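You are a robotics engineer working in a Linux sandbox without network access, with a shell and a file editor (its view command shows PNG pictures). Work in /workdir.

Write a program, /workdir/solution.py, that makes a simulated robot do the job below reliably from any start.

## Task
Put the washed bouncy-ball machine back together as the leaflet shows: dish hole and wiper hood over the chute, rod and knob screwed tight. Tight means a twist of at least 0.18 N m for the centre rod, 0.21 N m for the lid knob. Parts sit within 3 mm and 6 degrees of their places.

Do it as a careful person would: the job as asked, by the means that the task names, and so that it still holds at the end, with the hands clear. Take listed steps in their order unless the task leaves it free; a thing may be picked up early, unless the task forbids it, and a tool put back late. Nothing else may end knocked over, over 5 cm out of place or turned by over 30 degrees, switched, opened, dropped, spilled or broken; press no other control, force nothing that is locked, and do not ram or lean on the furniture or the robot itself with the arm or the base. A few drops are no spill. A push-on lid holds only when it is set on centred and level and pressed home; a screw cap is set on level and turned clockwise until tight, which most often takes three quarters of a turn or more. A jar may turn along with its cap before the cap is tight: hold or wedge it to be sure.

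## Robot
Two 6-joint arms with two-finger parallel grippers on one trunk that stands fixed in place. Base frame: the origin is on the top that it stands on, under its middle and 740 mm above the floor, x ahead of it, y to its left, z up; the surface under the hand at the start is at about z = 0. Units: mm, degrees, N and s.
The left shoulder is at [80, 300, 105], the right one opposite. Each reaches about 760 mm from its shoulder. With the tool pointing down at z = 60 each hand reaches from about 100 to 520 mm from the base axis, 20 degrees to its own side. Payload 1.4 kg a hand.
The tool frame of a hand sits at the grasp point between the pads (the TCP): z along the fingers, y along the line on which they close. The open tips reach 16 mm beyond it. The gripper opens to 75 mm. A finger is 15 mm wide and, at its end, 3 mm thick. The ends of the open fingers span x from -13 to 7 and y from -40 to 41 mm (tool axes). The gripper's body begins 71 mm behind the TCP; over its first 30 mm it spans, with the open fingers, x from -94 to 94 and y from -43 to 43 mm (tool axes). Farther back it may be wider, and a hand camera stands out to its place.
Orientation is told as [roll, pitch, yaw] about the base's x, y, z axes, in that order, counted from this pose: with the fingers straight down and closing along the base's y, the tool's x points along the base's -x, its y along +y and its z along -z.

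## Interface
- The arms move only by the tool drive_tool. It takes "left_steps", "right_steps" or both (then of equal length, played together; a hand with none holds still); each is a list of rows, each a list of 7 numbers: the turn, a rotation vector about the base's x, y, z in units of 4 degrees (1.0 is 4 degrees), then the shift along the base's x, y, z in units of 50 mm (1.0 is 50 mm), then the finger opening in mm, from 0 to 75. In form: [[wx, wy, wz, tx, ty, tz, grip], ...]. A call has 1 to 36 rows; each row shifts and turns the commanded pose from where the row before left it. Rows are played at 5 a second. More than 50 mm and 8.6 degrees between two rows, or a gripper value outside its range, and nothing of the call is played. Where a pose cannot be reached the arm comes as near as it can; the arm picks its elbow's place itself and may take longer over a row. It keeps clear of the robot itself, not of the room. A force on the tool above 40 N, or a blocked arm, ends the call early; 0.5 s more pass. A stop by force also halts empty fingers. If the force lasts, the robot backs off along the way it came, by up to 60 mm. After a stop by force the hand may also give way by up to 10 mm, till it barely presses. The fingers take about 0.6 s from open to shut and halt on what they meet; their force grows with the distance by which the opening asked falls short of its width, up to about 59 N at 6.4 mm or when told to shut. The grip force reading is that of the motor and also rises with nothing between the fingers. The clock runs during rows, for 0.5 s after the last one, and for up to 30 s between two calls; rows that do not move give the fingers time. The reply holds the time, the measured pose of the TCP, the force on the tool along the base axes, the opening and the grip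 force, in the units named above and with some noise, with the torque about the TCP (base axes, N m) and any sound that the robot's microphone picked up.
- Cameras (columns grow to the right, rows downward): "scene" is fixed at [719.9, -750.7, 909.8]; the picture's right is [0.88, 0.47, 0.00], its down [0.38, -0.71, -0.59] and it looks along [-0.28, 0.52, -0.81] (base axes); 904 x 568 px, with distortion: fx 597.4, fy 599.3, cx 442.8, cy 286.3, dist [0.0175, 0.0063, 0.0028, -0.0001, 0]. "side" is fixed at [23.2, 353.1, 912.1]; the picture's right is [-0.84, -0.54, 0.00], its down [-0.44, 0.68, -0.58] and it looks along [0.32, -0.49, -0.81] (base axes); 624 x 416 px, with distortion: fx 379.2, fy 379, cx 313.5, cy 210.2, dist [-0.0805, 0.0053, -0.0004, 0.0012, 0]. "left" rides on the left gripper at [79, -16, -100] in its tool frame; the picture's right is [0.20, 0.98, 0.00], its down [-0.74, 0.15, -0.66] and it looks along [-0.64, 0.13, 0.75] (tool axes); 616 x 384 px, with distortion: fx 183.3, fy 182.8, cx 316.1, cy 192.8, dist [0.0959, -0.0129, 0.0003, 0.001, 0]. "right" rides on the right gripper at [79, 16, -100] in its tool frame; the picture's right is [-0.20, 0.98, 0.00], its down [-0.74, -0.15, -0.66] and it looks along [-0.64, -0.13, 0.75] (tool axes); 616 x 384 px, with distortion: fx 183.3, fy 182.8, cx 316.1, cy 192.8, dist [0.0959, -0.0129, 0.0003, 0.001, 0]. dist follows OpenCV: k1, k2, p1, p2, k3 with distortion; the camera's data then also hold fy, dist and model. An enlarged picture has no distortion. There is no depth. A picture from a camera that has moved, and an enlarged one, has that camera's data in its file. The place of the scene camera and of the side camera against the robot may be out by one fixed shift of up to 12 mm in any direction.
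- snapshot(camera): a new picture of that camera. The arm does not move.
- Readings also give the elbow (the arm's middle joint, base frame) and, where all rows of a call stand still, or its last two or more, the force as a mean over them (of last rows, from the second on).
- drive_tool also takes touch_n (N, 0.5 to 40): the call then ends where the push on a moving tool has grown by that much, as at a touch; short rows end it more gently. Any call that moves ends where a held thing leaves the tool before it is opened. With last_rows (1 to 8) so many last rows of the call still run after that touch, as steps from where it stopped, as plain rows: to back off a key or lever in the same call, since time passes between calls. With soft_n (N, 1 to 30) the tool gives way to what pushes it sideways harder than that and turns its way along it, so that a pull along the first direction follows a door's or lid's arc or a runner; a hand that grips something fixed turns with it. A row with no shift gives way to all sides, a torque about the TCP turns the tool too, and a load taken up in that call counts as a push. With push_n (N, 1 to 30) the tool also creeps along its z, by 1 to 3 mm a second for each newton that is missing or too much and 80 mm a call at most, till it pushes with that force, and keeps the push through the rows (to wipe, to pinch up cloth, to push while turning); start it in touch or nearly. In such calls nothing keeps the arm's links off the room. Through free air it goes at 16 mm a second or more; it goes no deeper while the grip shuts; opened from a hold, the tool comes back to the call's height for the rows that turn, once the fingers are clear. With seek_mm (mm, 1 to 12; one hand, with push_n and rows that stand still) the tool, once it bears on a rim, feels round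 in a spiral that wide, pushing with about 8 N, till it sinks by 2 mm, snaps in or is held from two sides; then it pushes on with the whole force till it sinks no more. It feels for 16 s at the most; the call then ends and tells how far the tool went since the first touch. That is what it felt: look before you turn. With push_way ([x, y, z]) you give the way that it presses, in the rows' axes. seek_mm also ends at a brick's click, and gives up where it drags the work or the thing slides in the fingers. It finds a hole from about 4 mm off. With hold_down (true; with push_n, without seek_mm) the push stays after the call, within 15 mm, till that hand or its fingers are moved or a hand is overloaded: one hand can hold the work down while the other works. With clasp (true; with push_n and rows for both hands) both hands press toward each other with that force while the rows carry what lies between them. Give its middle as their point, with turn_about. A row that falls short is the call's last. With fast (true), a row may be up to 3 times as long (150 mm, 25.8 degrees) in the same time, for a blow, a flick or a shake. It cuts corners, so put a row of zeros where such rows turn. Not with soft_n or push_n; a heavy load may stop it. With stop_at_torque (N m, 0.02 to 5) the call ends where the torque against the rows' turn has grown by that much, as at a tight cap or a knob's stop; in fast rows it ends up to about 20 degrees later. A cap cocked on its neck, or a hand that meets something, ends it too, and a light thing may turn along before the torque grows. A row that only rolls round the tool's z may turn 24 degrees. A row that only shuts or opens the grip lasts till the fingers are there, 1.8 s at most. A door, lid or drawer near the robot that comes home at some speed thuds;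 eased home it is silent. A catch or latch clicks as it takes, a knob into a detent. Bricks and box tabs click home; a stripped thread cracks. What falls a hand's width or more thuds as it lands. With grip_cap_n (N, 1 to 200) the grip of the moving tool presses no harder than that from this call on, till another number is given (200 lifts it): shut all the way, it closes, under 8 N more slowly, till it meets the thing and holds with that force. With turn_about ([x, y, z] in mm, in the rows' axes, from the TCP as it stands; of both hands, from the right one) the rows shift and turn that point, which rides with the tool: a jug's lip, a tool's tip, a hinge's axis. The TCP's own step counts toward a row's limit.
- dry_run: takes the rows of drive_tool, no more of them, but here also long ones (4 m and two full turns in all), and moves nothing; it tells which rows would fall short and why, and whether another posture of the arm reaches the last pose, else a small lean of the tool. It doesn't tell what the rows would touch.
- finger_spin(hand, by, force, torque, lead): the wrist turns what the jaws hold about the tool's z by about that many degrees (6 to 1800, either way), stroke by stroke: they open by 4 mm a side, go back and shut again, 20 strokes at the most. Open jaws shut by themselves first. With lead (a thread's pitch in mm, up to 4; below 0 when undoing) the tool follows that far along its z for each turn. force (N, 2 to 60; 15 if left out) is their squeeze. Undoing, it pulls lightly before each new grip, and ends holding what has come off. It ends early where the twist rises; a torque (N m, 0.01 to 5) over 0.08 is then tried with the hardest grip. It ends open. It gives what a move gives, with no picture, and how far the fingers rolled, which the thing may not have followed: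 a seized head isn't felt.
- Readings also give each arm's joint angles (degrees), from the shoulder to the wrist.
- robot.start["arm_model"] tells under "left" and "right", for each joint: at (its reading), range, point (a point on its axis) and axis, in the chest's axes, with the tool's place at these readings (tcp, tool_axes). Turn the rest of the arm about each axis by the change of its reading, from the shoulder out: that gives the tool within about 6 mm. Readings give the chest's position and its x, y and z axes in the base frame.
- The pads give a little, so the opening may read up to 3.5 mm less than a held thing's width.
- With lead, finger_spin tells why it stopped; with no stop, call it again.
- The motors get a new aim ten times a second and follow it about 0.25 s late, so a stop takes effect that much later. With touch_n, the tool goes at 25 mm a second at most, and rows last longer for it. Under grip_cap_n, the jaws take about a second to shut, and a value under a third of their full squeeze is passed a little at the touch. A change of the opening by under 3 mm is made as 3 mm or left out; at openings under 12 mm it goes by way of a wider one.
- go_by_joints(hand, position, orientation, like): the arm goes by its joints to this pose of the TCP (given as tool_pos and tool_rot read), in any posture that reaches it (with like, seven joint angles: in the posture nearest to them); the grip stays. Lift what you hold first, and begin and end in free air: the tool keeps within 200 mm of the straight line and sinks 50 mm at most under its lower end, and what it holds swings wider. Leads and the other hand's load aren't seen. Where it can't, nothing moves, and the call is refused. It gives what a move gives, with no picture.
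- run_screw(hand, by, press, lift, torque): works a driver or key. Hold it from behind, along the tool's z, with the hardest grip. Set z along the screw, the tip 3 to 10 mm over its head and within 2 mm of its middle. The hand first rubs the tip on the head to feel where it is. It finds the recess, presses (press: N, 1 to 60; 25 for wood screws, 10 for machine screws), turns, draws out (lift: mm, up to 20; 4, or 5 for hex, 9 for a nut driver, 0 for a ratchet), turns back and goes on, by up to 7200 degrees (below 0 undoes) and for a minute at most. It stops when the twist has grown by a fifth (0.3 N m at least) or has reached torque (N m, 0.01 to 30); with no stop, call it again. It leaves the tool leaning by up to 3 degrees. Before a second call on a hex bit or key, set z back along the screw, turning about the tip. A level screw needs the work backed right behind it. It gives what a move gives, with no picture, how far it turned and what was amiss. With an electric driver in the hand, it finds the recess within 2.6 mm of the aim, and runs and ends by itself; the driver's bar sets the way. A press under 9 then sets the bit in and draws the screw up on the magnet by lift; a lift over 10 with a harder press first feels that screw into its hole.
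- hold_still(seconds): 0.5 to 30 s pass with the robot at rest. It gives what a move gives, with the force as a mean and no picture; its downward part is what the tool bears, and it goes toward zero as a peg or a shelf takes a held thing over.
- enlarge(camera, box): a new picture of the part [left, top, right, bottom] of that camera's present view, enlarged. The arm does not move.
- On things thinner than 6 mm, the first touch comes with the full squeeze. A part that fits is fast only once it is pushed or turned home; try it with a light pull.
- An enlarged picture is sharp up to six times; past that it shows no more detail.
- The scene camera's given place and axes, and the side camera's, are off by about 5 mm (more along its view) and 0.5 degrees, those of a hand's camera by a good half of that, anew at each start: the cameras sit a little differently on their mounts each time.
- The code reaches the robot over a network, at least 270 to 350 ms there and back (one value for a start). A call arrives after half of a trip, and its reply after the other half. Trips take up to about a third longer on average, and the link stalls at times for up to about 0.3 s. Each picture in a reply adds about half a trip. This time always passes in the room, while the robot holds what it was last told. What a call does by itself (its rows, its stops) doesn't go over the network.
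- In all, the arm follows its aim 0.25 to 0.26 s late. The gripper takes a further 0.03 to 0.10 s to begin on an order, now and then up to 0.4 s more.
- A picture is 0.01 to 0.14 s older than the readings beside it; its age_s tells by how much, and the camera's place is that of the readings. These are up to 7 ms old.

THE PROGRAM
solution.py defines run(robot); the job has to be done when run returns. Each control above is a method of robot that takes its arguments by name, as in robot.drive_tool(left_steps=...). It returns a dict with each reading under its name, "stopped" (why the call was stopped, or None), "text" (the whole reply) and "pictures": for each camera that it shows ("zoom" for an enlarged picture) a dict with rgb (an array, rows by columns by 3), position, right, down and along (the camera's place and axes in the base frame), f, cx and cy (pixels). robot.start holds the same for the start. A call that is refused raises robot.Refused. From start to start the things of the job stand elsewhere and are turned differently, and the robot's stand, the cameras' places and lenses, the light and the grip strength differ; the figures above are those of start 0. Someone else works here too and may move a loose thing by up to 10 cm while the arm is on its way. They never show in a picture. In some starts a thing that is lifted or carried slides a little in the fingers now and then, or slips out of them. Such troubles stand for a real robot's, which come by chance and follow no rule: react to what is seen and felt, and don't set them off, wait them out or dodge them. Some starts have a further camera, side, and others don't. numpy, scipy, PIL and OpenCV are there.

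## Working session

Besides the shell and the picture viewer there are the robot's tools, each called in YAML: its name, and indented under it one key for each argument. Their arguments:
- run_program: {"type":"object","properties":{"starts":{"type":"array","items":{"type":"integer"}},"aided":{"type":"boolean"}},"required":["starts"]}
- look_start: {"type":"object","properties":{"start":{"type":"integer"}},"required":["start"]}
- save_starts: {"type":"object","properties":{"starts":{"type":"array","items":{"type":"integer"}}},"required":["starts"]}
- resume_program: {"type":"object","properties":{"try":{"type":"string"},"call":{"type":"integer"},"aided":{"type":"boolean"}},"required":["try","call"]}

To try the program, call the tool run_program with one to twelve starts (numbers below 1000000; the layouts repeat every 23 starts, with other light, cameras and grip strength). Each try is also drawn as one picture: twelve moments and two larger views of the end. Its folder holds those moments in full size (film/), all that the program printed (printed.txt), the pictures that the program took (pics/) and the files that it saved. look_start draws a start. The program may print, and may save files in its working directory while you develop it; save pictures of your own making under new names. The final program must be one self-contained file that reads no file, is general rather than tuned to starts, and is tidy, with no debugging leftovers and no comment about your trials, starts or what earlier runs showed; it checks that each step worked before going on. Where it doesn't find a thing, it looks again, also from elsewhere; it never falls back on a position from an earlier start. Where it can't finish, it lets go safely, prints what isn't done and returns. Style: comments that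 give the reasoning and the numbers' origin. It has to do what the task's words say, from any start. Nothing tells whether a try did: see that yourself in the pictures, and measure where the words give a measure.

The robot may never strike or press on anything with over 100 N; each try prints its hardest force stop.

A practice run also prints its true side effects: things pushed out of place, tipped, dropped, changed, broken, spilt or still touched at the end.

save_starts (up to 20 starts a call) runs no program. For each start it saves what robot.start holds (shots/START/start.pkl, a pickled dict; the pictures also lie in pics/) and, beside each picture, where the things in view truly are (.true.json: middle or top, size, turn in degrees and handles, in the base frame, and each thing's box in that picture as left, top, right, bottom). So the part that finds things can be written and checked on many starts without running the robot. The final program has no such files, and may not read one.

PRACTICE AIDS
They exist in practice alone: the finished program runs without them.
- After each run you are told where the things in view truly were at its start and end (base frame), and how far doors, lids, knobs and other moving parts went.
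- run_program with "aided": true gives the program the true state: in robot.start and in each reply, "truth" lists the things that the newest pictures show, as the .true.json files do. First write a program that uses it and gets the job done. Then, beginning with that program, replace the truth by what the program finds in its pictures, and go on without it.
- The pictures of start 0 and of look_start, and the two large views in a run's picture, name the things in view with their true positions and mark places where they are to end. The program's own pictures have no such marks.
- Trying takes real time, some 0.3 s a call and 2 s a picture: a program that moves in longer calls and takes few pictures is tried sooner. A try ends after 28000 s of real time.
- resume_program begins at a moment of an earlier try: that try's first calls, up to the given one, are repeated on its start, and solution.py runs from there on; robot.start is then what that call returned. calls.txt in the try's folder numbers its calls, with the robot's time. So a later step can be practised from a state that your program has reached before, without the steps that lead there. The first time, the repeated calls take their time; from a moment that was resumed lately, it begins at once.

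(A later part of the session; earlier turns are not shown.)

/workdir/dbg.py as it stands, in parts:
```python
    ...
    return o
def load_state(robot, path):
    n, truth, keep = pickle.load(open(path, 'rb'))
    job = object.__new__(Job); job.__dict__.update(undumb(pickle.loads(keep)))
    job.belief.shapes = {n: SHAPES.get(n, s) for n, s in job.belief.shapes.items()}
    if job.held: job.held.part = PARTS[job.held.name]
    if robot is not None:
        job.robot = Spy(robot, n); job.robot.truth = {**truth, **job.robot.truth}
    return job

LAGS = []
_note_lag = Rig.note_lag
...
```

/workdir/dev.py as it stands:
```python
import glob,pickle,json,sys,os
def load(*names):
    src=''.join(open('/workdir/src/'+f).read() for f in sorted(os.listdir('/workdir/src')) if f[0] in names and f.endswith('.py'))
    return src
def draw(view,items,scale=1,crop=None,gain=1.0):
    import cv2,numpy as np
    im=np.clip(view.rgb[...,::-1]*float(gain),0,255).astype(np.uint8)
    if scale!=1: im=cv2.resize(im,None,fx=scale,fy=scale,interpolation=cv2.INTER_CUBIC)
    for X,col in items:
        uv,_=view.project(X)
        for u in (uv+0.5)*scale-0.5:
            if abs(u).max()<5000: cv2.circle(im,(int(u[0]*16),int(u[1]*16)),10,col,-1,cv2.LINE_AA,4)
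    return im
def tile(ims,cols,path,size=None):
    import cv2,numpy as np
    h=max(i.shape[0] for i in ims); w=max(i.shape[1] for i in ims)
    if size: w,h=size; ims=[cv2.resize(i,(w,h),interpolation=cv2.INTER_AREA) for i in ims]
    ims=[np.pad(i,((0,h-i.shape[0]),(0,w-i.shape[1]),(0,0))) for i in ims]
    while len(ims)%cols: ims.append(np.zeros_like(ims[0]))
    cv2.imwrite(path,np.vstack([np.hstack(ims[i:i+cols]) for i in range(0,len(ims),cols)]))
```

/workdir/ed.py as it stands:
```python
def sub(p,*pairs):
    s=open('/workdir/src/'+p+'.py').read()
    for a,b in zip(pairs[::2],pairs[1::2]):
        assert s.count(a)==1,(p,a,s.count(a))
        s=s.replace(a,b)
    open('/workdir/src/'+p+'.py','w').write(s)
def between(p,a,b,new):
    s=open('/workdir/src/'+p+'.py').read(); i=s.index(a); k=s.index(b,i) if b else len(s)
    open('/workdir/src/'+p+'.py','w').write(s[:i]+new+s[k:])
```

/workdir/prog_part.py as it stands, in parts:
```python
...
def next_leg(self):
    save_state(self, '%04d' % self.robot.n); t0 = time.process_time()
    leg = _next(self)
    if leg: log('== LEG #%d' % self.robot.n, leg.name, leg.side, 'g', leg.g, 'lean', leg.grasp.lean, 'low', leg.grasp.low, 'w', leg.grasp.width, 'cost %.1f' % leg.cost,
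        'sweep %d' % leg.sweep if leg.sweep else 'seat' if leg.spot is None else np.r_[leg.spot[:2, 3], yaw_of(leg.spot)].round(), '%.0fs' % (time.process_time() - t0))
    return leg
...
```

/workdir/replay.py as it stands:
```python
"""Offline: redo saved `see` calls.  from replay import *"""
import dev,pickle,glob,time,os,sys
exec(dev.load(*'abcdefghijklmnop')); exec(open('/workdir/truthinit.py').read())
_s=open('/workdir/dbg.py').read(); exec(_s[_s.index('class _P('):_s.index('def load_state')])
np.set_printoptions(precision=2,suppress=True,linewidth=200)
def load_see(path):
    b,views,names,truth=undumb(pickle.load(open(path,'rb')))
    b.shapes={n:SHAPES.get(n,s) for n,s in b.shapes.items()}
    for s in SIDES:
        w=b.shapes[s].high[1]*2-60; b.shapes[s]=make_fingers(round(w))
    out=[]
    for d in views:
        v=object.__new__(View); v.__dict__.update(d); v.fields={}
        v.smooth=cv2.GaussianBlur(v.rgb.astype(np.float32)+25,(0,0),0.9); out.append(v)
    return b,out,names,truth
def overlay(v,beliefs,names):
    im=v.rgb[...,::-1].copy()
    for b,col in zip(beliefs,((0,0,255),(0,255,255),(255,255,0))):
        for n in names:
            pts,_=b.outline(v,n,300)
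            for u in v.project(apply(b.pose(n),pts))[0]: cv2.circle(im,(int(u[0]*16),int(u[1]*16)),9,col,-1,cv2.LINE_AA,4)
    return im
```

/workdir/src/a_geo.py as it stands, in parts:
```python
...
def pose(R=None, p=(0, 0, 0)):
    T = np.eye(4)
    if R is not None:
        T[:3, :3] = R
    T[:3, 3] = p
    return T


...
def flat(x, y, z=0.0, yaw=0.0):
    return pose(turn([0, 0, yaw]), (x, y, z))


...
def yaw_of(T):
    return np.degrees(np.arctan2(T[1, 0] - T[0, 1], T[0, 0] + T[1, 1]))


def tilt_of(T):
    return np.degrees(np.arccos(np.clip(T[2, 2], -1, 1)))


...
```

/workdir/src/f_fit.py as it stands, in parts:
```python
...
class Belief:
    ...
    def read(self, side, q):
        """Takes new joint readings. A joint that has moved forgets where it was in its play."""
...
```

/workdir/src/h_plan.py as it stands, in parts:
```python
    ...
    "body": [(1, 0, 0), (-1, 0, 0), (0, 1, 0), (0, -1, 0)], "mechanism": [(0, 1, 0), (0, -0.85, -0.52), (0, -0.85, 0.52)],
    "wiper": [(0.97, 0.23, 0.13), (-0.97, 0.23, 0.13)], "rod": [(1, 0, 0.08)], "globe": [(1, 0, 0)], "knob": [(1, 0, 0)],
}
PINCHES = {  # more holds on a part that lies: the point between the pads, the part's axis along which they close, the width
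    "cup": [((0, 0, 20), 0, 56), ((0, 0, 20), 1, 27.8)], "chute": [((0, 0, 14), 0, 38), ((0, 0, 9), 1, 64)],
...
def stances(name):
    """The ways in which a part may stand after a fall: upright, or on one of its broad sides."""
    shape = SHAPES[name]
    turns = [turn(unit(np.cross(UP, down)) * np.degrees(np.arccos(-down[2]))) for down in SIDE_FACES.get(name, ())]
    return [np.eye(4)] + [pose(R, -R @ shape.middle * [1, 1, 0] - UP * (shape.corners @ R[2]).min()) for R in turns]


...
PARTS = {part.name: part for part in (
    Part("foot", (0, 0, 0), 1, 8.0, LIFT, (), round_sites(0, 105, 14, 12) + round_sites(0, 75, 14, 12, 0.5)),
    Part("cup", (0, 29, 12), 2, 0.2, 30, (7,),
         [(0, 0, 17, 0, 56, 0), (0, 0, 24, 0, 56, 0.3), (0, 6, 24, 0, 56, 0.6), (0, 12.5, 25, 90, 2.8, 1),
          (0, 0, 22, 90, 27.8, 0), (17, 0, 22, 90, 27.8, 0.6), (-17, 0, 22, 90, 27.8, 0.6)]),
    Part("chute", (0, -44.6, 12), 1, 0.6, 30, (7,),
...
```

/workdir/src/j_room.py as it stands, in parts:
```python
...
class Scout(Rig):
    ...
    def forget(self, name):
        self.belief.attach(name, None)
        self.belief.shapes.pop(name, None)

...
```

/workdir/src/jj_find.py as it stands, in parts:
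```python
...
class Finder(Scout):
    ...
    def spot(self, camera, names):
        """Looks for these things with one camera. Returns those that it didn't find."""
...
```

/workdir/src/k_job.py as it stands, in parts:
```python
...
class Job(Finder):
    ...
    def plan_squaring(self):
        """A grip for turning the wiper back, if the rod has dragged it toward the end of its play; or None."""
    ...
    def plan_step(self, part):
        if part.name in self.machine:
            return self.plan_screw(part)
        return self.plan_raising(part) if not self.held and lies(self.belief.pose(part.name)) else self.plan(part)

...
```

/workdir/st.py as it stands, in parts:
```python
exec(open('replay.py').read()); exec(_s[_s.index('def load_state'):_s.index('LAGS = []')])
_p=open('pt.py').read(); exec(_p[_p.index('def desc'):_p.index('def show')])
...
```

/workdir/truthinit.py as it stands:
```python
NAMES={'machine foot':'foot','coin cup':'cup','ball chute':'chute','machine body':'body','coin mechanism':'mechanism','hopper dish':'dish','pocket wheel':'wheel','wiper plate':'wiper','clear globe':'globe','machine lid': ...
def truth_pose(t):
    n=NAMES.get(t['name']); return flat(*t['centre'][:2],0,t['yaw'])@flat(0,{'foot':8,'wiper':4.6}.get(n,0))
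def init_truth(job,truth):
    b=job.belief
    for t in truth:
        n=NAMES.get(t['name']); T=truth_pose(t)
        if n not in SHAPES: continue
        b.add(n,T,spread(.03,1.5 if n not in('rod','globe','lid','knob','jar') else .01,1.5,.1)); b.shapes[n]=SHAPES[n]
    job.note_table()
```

View /tmp/s185.png

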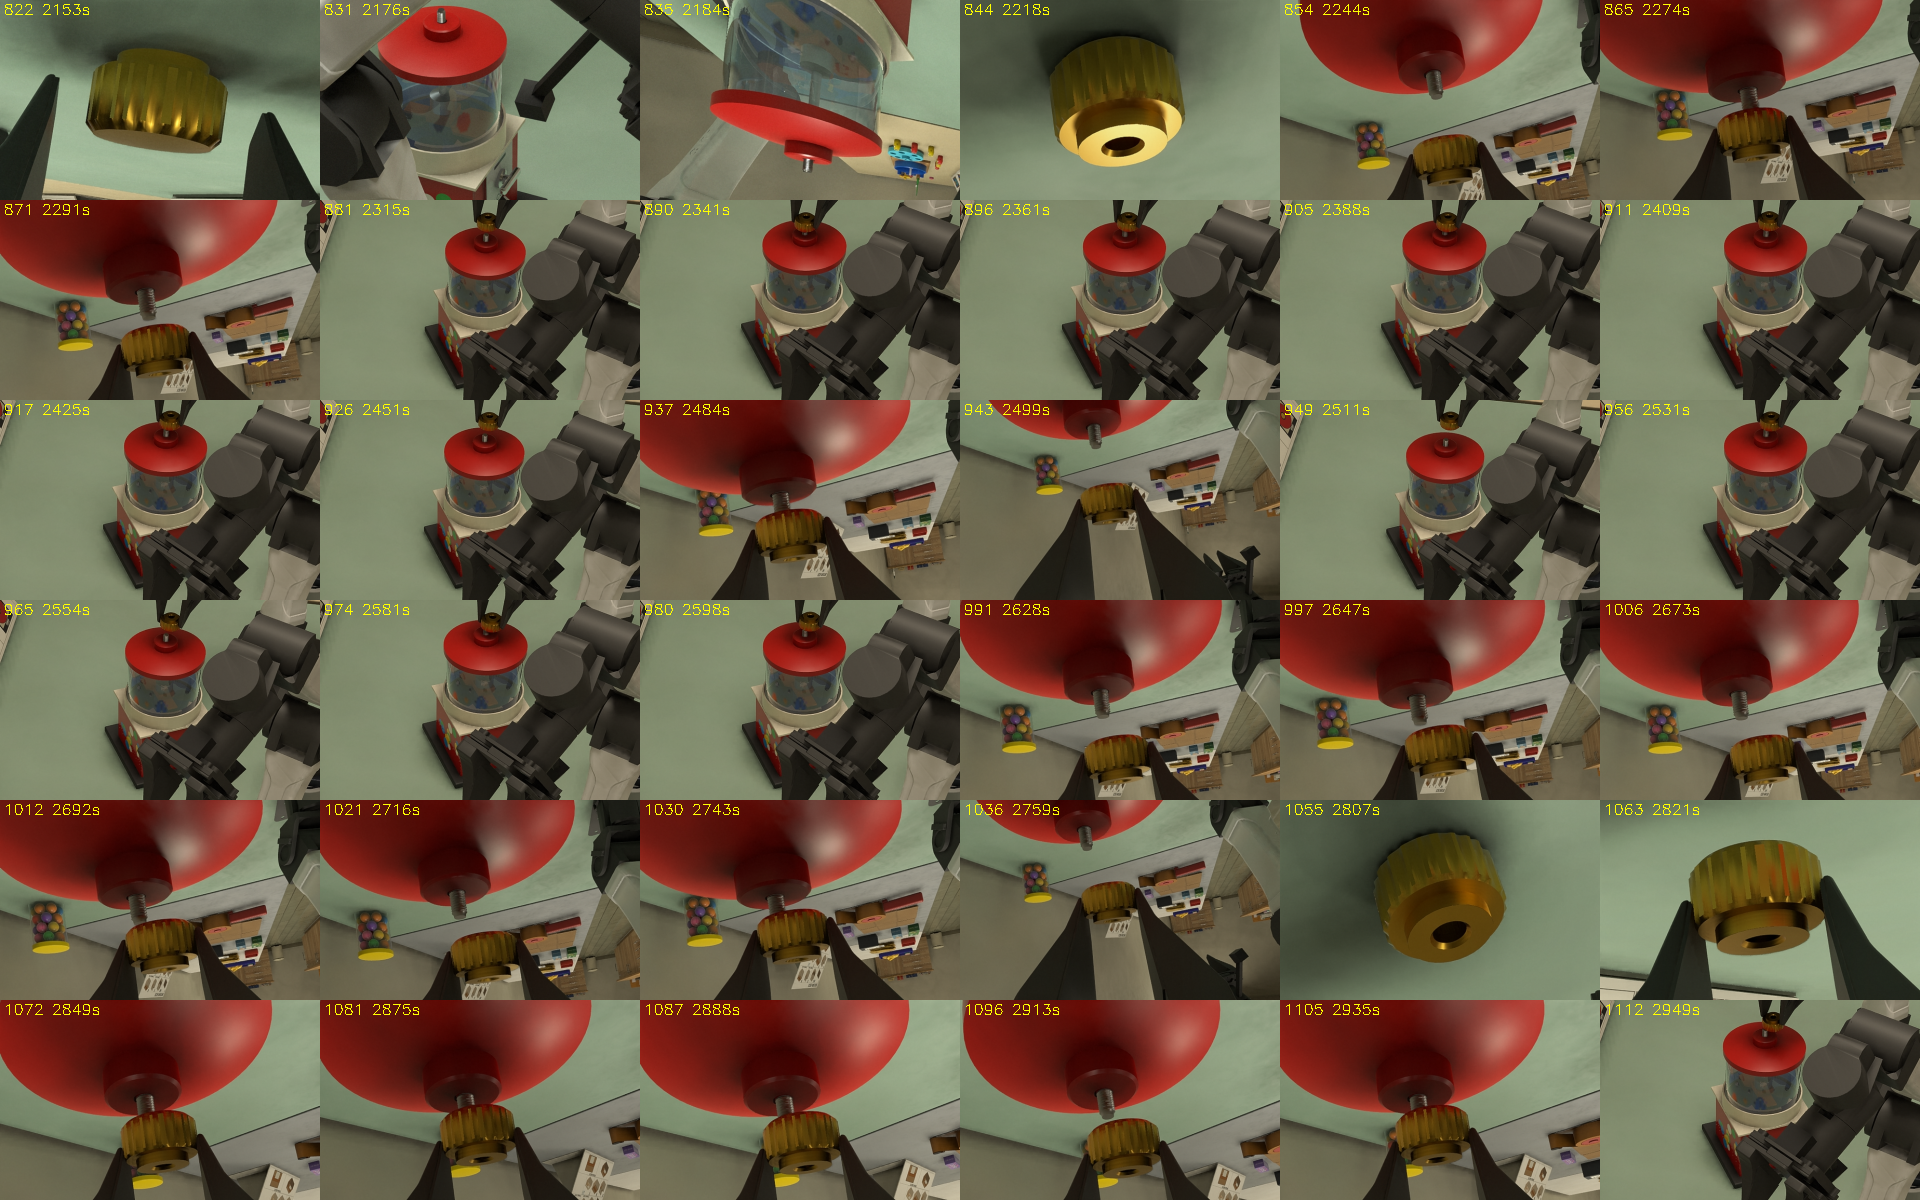

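View /tmp/s182.png

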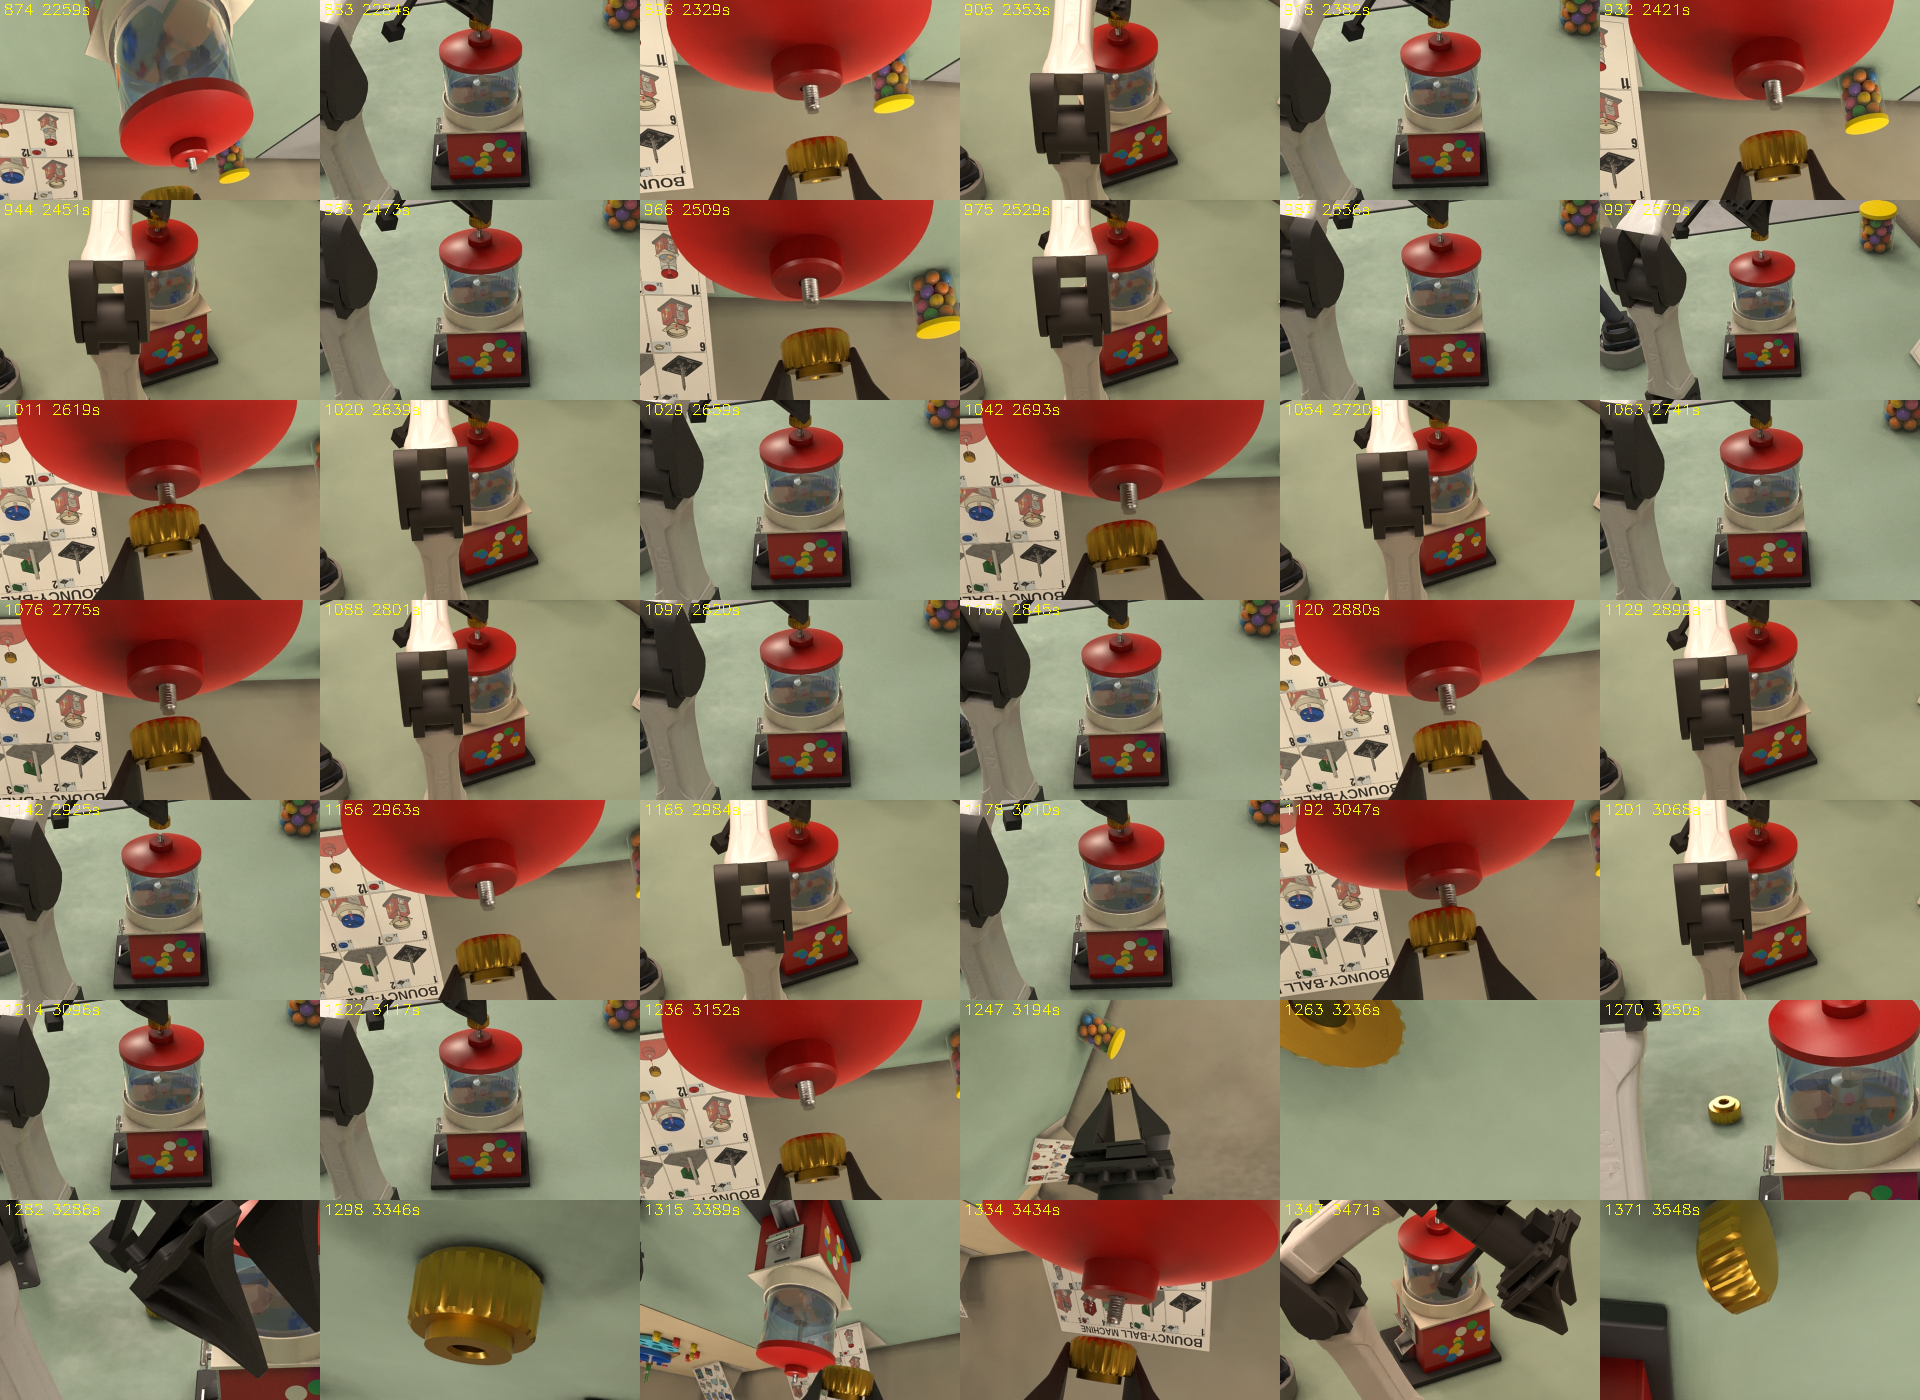

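View /tmp/s179.png

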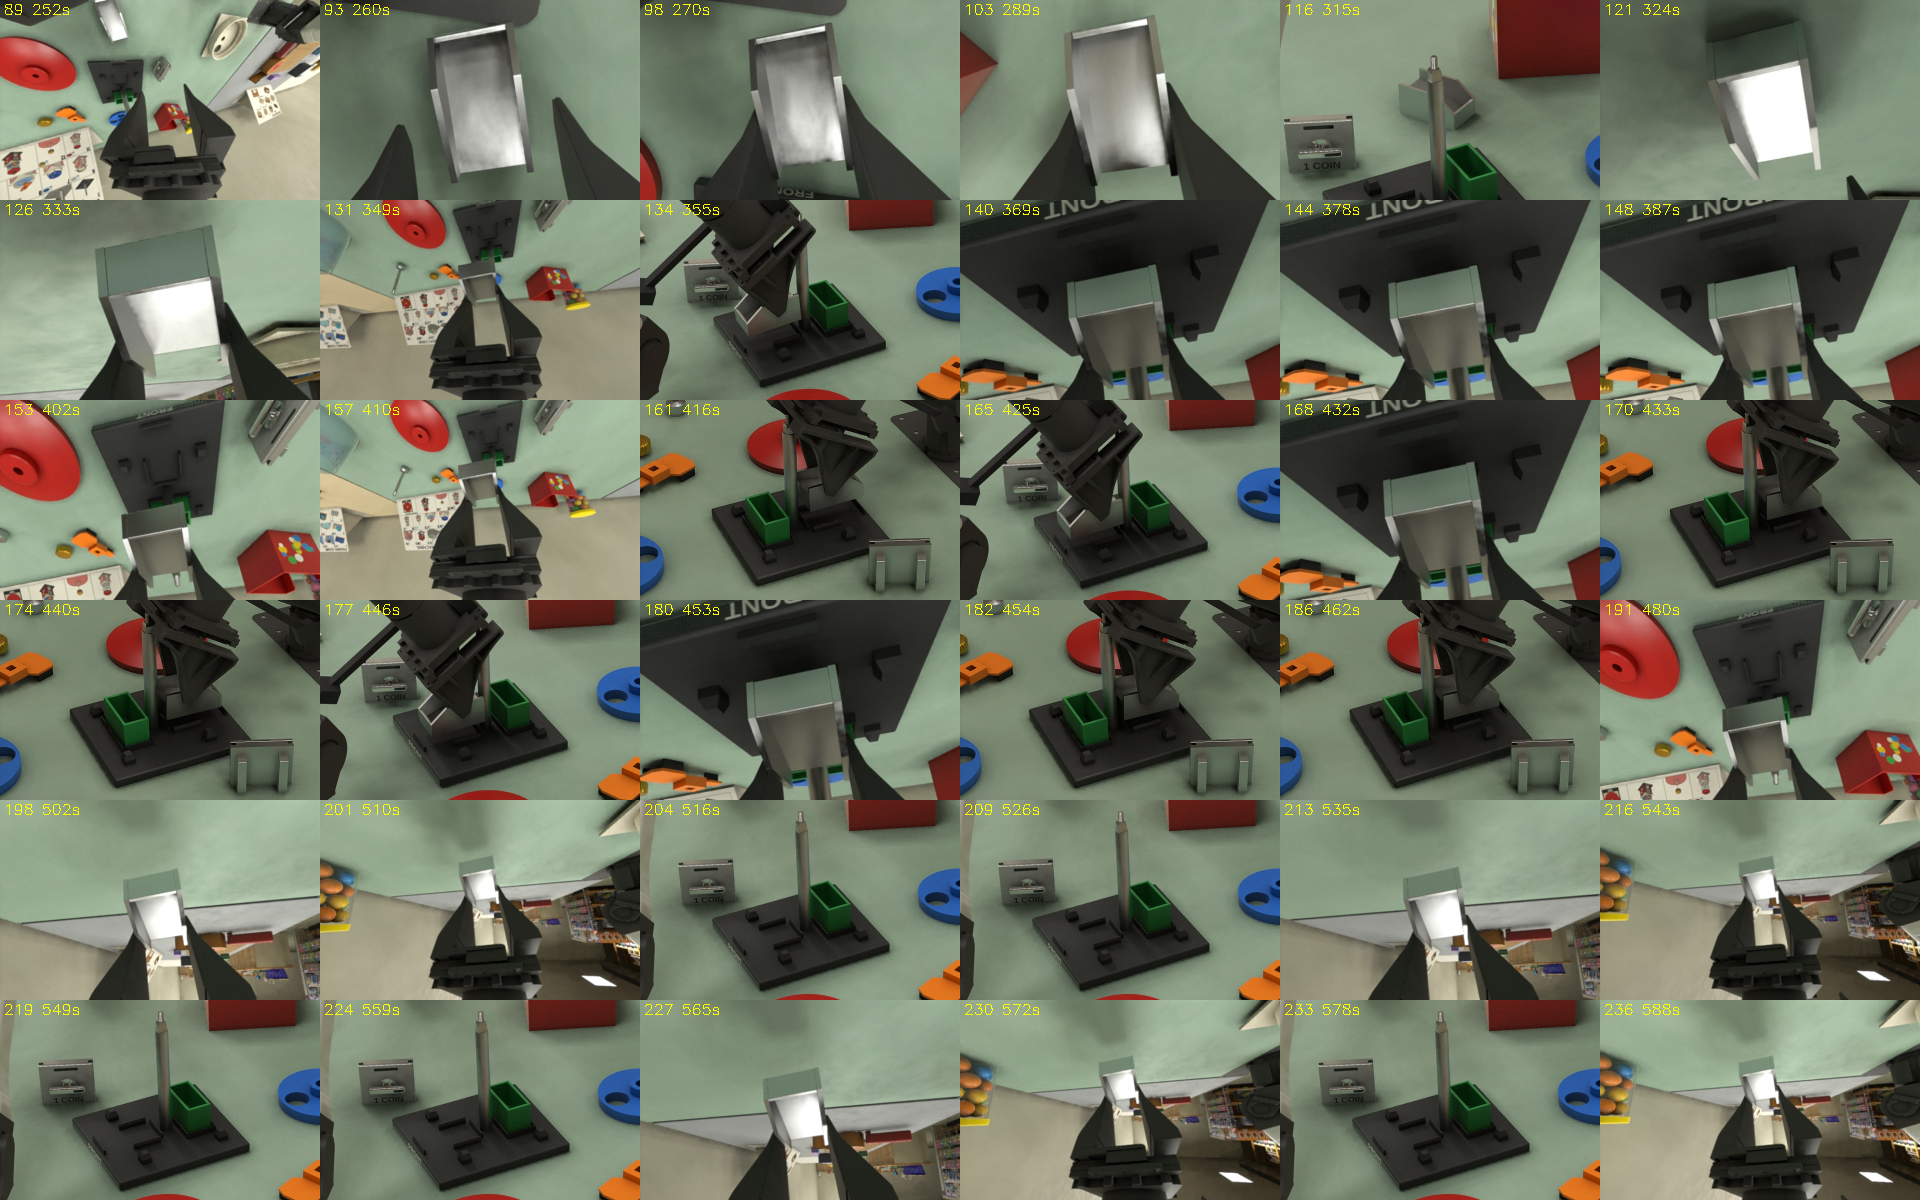

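View /tmp/s181.png

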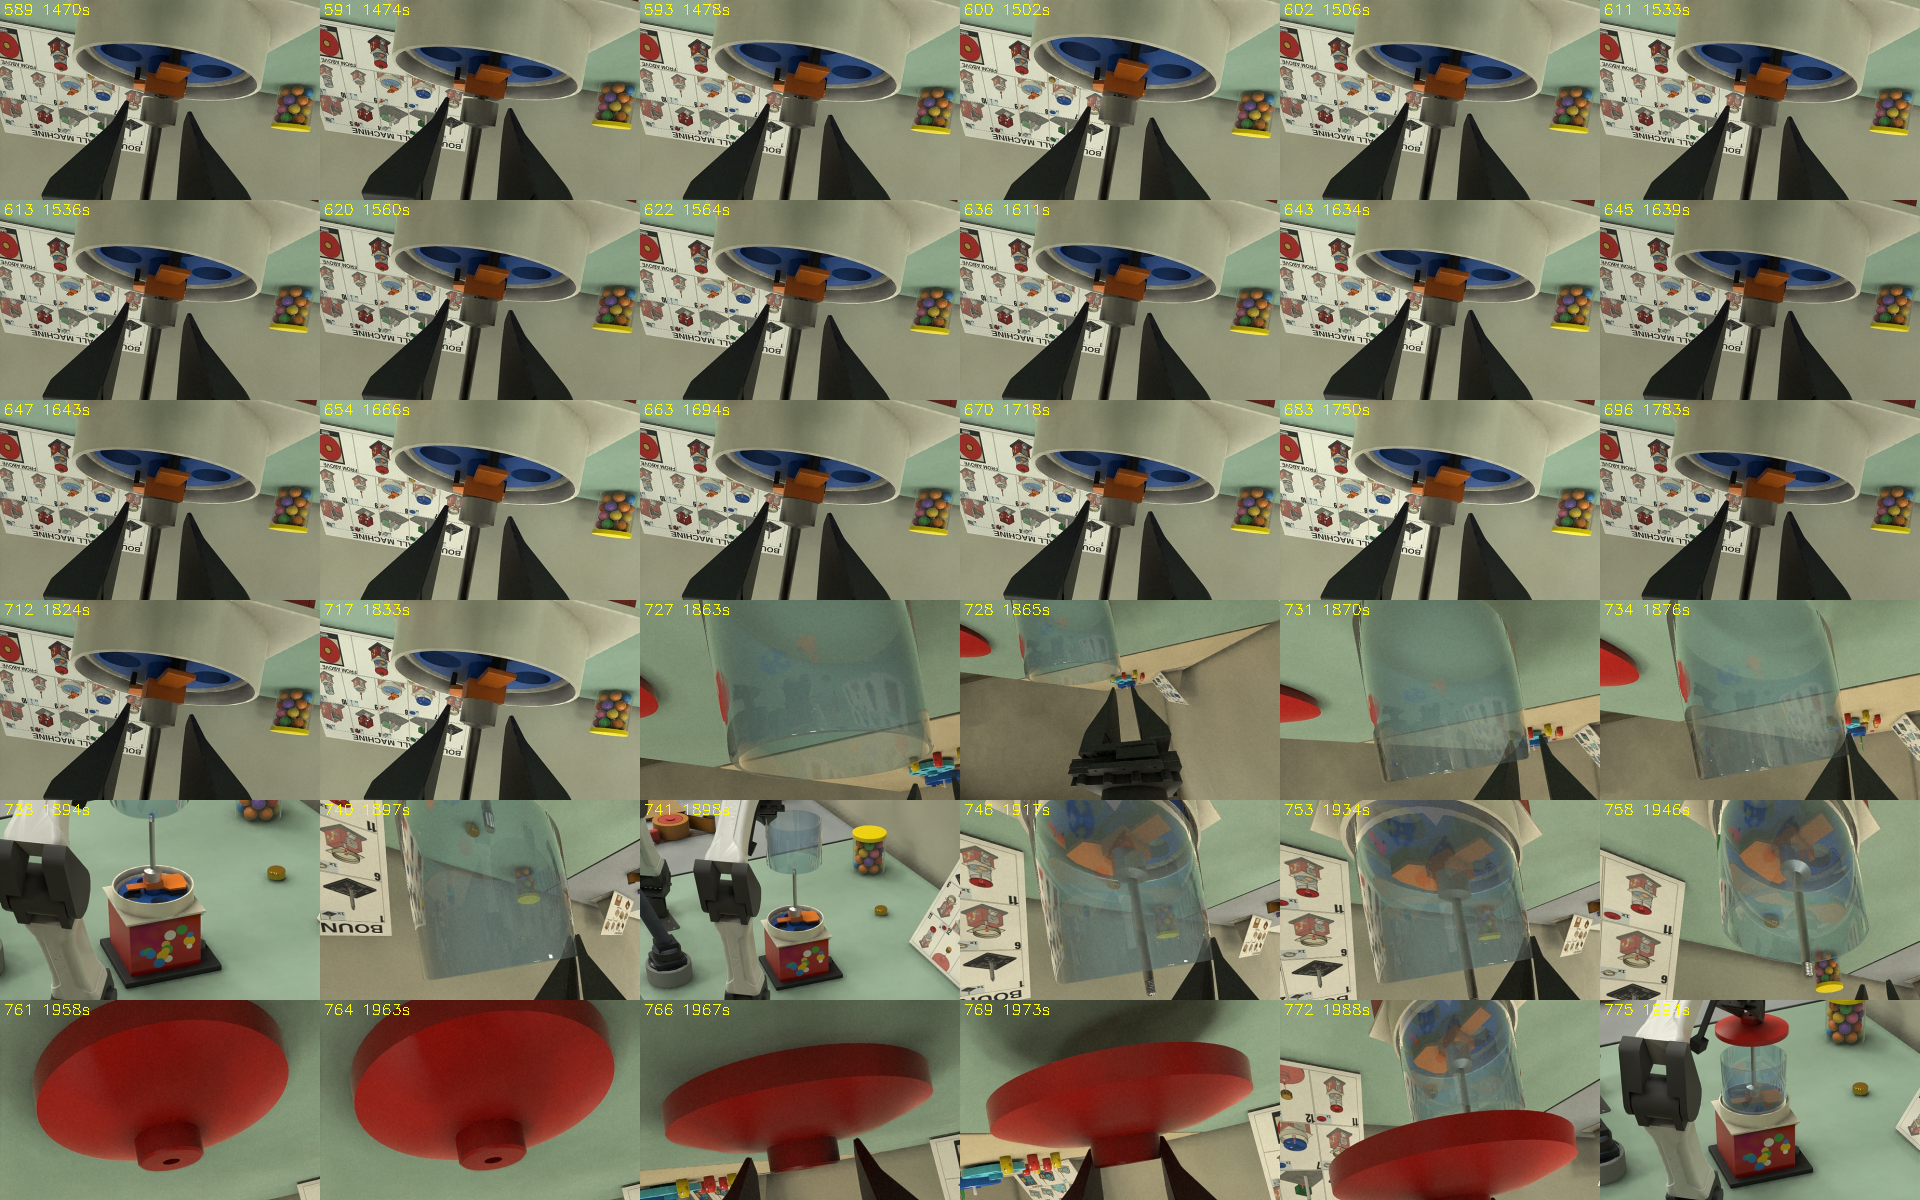

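```bash
cd /workdir; cp -r src /tmp/src_bak_034; cat > /tmp/t.py <<'E'
exec(open('ed.py').read())
sub('h_plan', '''"rod": [(1, 0, 0.08)], "globe": [(1, 0, 0)], "knob": [(1, 0, 0)],
''', '''"rod": [(1, 0, 0.08)], "globe": [(1, 0, 0)],
    "knob": [(1, 0, 0), (0.001, 0, 1)],  # its top is broader than its foot, so it often lands hole up
''')
sub('h_plan', '''"""The ways in which a part may stand after a fall: upright, or on one of its broad sides."""''',
 '''"""The ways in which a part may stand after a fall: upright, or on one of its broad faces."""''')
E
python3 - < /tmp/t.py; cat src/e_view.py | sed -n 1,60p; sed -n 95,136p src/c_shape.py; sed -n 1,75p src/f_fit.py
```

```text
# ---------------------------------------------------------------- pictures

class View:
    """An enlarged (so undistorted) picture; told is the camera's pose as the robot reports it."""

    def __init__(self, camera, picture):
        self.camera, self.rgb = camera, picture["rgb"]
        self.f, self.centre = picture["f"], np.array([picture["cx"], picture["cy"]], float)
        axes = np.c_[picture["right"], picture["down"], picture["along"]]
        self.told = pose(Rotation.from_matrix(axes).as_matrix(), picture["position"])
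        self.T = self.told
        self.size = np.array(self.rgb.shape[1::-1])
        self.arms, self.fields = np.zeros((0, 4)), {}
        # Edges are measured against the brightness round them; the 25 keeps grain in the dark from counting.
        self.smooth = cv2.GaussianBlur(self.rgb.astype(np.float32) + 25, (0, 0), 0.9)

    def project(self, X):
        x = (np.asarray(X, float) - self.T[:3, 3]) @ self.T[:3, :3]
        depth = np.maximum(x[..., 2], 1.0)
        return x[..., :2] / depth[..., None] * self.f + self.centre, depth

    def ray(self, uv):
        uv = (np.asarray(uv, float) - self.centre) / self.f
        return np.concatenate([uv, np.ones_like(uv[..., :1])], -1) @ self.T[:3, :3].T

    def on_level(self, uv, z):
        d = self.ray(uv)
        return self.T[:3, 3] + d * ((z - self.T[2, 3]) / np.minimum(d[..., 2:], -1e-3))

    def rates(self, X, normal, about):
        """How many pixels points move along their normals with a twist about a point."""
        uv, depth = self.project(X)
        g = np.c_[normal * self.f, -(normal * (uv - self.centre)).sum(1)] / depth[:, None] @ self.T[:3, :3].T
        return np.c_[np.radians(np.cross(X - about, g)), g]

    def shows(self, uv, border=3):
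        return ((uv > border) & (uv < self.size - 1 - border)).all(-1)

    def outline(self, shape, T, others=(), most=600):
        """Visible edge samples of a shape: their points in its frame and their normals in the picture."""
        back = inv(T)
        eye = apply(back, self.T[:3, 3])
        pts, tan = shape.edges(eye)
        if len(pts) > 2 * most:
            pick = np.linspace(0, len(pts) - 1, 2 * most).astype(int)
            pts, tan = pts[pick], tan[pick]
        uv, depth = self.project(apply(T, pts))
        along = self.project(apply(T, pts + tan))[0] - uv
        # Edges seen nearly end on have no clear direction.
        keep = self.shows(uv) & (depth > 20) & (np.linalg.norm(along, axis=1) * depth > 0.3 * self.f)
        if not shape.clear:
            keep[keep] = ~hidden(pts[keep], eye, shape.tris)
        keep[keep] = ~behind_balls(apply(T, pts[keep]), self.T[:3, 3], self.arms)
        for tris in others:
            keep[keep] = ~hidden(apply(T, pts[keep]), self.T[:3, 3], tris)
        return pts[keep], unit(along[keep])[:, ::-1] * [1, -1]

    def edges_across(self, uv, normal, reach, count=4):
        self.middle = (self.low + self.high) / 2
        self.radius = np.linalg.norm(corners - self.middle, axis=1).max()
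        self.corners = corners[ConvexHull(corners).vertices]

    def distance(self, X):
        return np.min([s.distance(X) for s in self.solids], 0)

    def edges(self, eye):
        """Edge samples and tangents, with the outlines that round faces show to this eye."""
        edges = [(self.pts, self.tan)]
        far, bearing = np.hypot(eye[0], eye[1]), np.arctan2(eye[1], eye[0])
        for r0, z0, r1, z1 in self.cones:
            reach = (r0 + (r1 - r0) * (eye[2] - z0) / (z1 - z0)) / max(far, 1e-6)
            if abs(reach) < 1 and np.hypot(r1 - r0, z1 - z0) > STEP:
                edges += [line(*[(r * np.cos(a), r * np.sin(a), z) for r, z in ((r0, z0), (r1, z1))])
                          for a in (bearing - np.arccos(reach), bearing + np.arccos(reach))]
        return map(np.vstack, zip(*edges))


def hidden(X, eye, tris, slack=1.2):
    """Which points lie more than slack mm behind one of the triangles, seen from eye."""
    out = np.zeros(len(X), bool)
    if len(X) == 0 or len(tris) == 0:
        return out
    V = tris - eye
    det = np.linalg.det(V)
    V, det = V[np.abs(det) > 1], det[np.abs(det) > 1]
    # A ray meets a triangle where it is a mix of the rays to the corners with no negative share.
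    rows = [(np.cross(V[:, (k + 1) % 3], V[:, (k + 2) % 3]) / det[:, None]).T.astype(np.float32) for k in range(3)]
    D = X - eye
    D = (D - slack * unit(D)).astype(np.float32)
    for i in range(0, len(X), 256):
        a, b, c = (D[i:i + 256] @ m for m in rows)
        out[i:i + 256] = ((np.minimum(np.minimum(a, b), c) > 0) & (a + b + c > 1)).any(1)
    return out


def behind_balls(X, eye, balls):
    """Which points lie behind one of the balls (x, y, z, radius), seen from eye."""
    C, far = balls[:, :3] - eye, np.linalg.norm(X - eye, axis=1)
    along = unit(X - eye) @ C.T
    return (((C * C).sum(1) - along ** 2 < balls[:, 3] ** 2) & (along > 0) & (along < far[:, None])).any(1)


# ---------------------------------------------------------------- where everything is

def spread(tilt, yaw, xy, z):
    """Covariance of a twist, from standard deviations in degrees and mm."""
    return np.diag(np.square([tilt, tilt, yaw, xy, xy, z]))


def lever(d):
    """Maps a twist about a point to the same motion about that point plus d."""
    A = np.eye(6)
    A[3:, :3] = np.radians(np.cross(np.eye(3), d)).T
    return A


def axes_of(T):
    return np.kron(np.eye(2), T[:3, :3])


class Sight:
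    """One thing in one picture: the model's edge samples and the picture's edges near them."""

    def __init__(self, view, thing):
        self.view, self.thing, self.other = view, thing, view.camera
        self.pts, self.match, self.bold = np.zeros((0, 3)), 0.0, 0.0

    def search(self, belief, reach):
        self.pts, self.normal = belief.outline(self.view, self.thing)
        if len(self.pts) < 12:
            self.pts = self.pts[:0]
            return
        self.uv, depth = self.view.project(apply(belief.pose(self.thing), self.pts))
        self.px = self.view.f / np.median(depth)
        self.offsets, self.strength = self.view.edges_across(self.uv, self.normal, int(reach * self.px) + 3)

    def rows(self, belief, width):
        """Weighted misses and their change with a twist of the thing. width: tolerance in mm."""
        if len(self.pts) == 0:
            return np.zeros((0, 6)), np.zeros(0)
        view, T = self.view, belief.pose(self.thing)
        view.T = belief.pose(view.camera)
        X = apply(T, self.pts)
        miss = self.offsets - ((view.project(X)[0] - self.uv) * self.normal).sum(1)[:, None]
        near = self.strength * np.exp(-0.5 * (miss / max(width * self.px, 0.9)) ** 2)
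        total = near.sum(1)
        miss = (near * miss).sum(1) / (total + 1e-9)
        self.match = float(near.max(1).mean())
        self.bold = float((near / (27 - 26 * self.strength)).max(1).mean())  # edges three times as strong count half
        J = view.rates(X, self.normal, T[:3, 3])
        # Errors of the model and of the edges run along whole edges, so many samples count as few.
        sigma = np.hypot(max(0.15, 0.4 * width) * self.px, 0.35) * np.sqrt(max(1.0, len(X) / 40))
        scale = np.sqrt(total / (total + 0.15)) / sigma
        return J * scale[:, None], miss * scale


class Tie:
    """A thing lies at T in the frame of another (or of the base), give or take cov (base axes)."""

    def __init__(self, thing, other, T, cov=None, weight=None):
        self.thing, self.other, self.T = thing, other, T
        self.weight = np.linalg.inv(np.linalg.cholesky(cov)) if weight is None else weight

    def rows(self, belief, width):
        return self.weight, self.weight @ twist_to(belief.pose(self.thing), belief.pose(self.other) @ self.T)


PLAY = 0.13  # degrees by which a joint's play shifts it, depending on how it last moved


class Belief:
    """Poses of arms, cameras and things with one joint covariance: an iterated Kalman filter.

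    Each pose hangs on a parent (a hand, the foot, or None for the base). An arm is known by its
    base's pose and its joints' offsets, sag and play, so each picture from a hand teaches it too.
```

```bash
cd /workdir; ls runs/033_start163/state_* | tail -8; cat > /tmp/t2.py <<'E'
exec(open('replay.py').read())
_s=open('/workdir/dbg.py').read(); exec(_s[_s.index('def load_state'):_s.index('LAGS = []')])
job=load_state(None,'runs/033_start163/state_0752.pkl')
print(job.machine, yaw_of(job.belief.value['wiper']))
job.belief.value['wiper']=flat(0,0,130,-6)
for n in ('globe','lid','knob'): job.forget(n)
for x,y,yaw in ((272,-102,83),(357,13,85),(311,-196,-125),(343,-48,99),(261,24,179),(244,-51,28),(270,-91,-104),(273,-15,-87),(317,193,-179)):
    F=flat(x,y,0,yaw); job.belief.value['foot']=F@flat(0,8,0,0)
    leg=job.plan_squaring(); print(x,y,yaw, leg and (leg.side,leg.grasp.lean,leg.grasp.width,round(leg.cost,1)),flush=True)
E
timeout 100 python3 - < /tmp/t2.py > /tmp/o2.txt 2>&1 &
cat > /tmp/t3.py <<'E'
exec(open('replay.py').read())
_s=open('/workdir/dbg.py').read(); exec(_s[_s.index('def load_state'):_s.index('LAGS = []')])
f=sorted(glob.glob('runs/033_start163/state_*.pkl'))
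f=[x for x in f if 850<=int(x[-8:-4])<=860][0]
job=load_state(None,f); print(f, job.machine, job.belief.pose('foot')[:3,3], len(PARTS['knob'].grasps))
print([round(tilt_of(T)) for T in stances('knob')])
for xy in ((400,60),(200,150)):
    job.belief.value['knob']=flat(*xy,0,20)@stances('knob')[2]
    for i in range(5):
        t0=time.time()
        try: leg=job.plan_step(PARTS['knob'])
        except Trouble as e: print('T',e); break
        print(xy,i,leg.side,'g',leg.g,'lean',leg.grasp.lean,'low %.1f'%leg.grasp.low,'w',leg.grasp.width,'cost %.1f'%leg.cost, None if leg.spot is None else (leg.spot[:3,3].round(),round(tilt_of(leg.spot))),'%.0fs'%(time.time()-t0),flush=True)
        if leg.spot is None: break
        job.belief.value['knob']=leg.spot
E
timeout 100 python3 - < /tmp/t3.py; wait; cat /tmp/o2.txt
```

```text
runs/033_start163/state_0487.pkl
runs/033_start163/state_0520.pkl
runs/033_start163/state_0752.pkl
runs/033_start163/state_0770.pkl
runs/033_start163/state_0809.pkl
runs/033_start163/state_0852.pkl
runs/033_start163/state_0884.pkl
runs/033_start163/state_1067.pkl
runs/033_start163/state_0852.pkl ['foot', 'cup', 'chute', 'body', 'mechanism', 'dish', 'wheel', 'wiper', 'rod', 'globe', 'lid'] [278.53 -18.49  -0.07] 45
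[0, 90, 180]
T no grasp can stand the knob up
T no grasp can stand the knob up
['foot', 'cup', 'chute', 'body', 'mechanism', 'dish', 'wheel', 'wiper', 'rod'] -5.335988861251873
272 -102 83 ('left', 44, 15.8, np.float64(2.0))
357 13 85 ('left', 44, 15.8, np.float64(2.0))
311 -196 -125 ('left', 44, 44, np.float64(2.3))
343 -48 99 ('right', 44, 15.8, np.float64(2.0))
261 24 179 ('right', 44, 15.8, np.float64(2.0))
244 -51 28 ('left', 44, 15.8, np.float64(2.0))
270 -91 -104 ('left', 44, 44, np.float64(2.3))
273 -15 -87 ('left', 44, 44, np.float64(2.3))
317 193 -179 ('right', 44, 15.8, np.float64(2.0))
```

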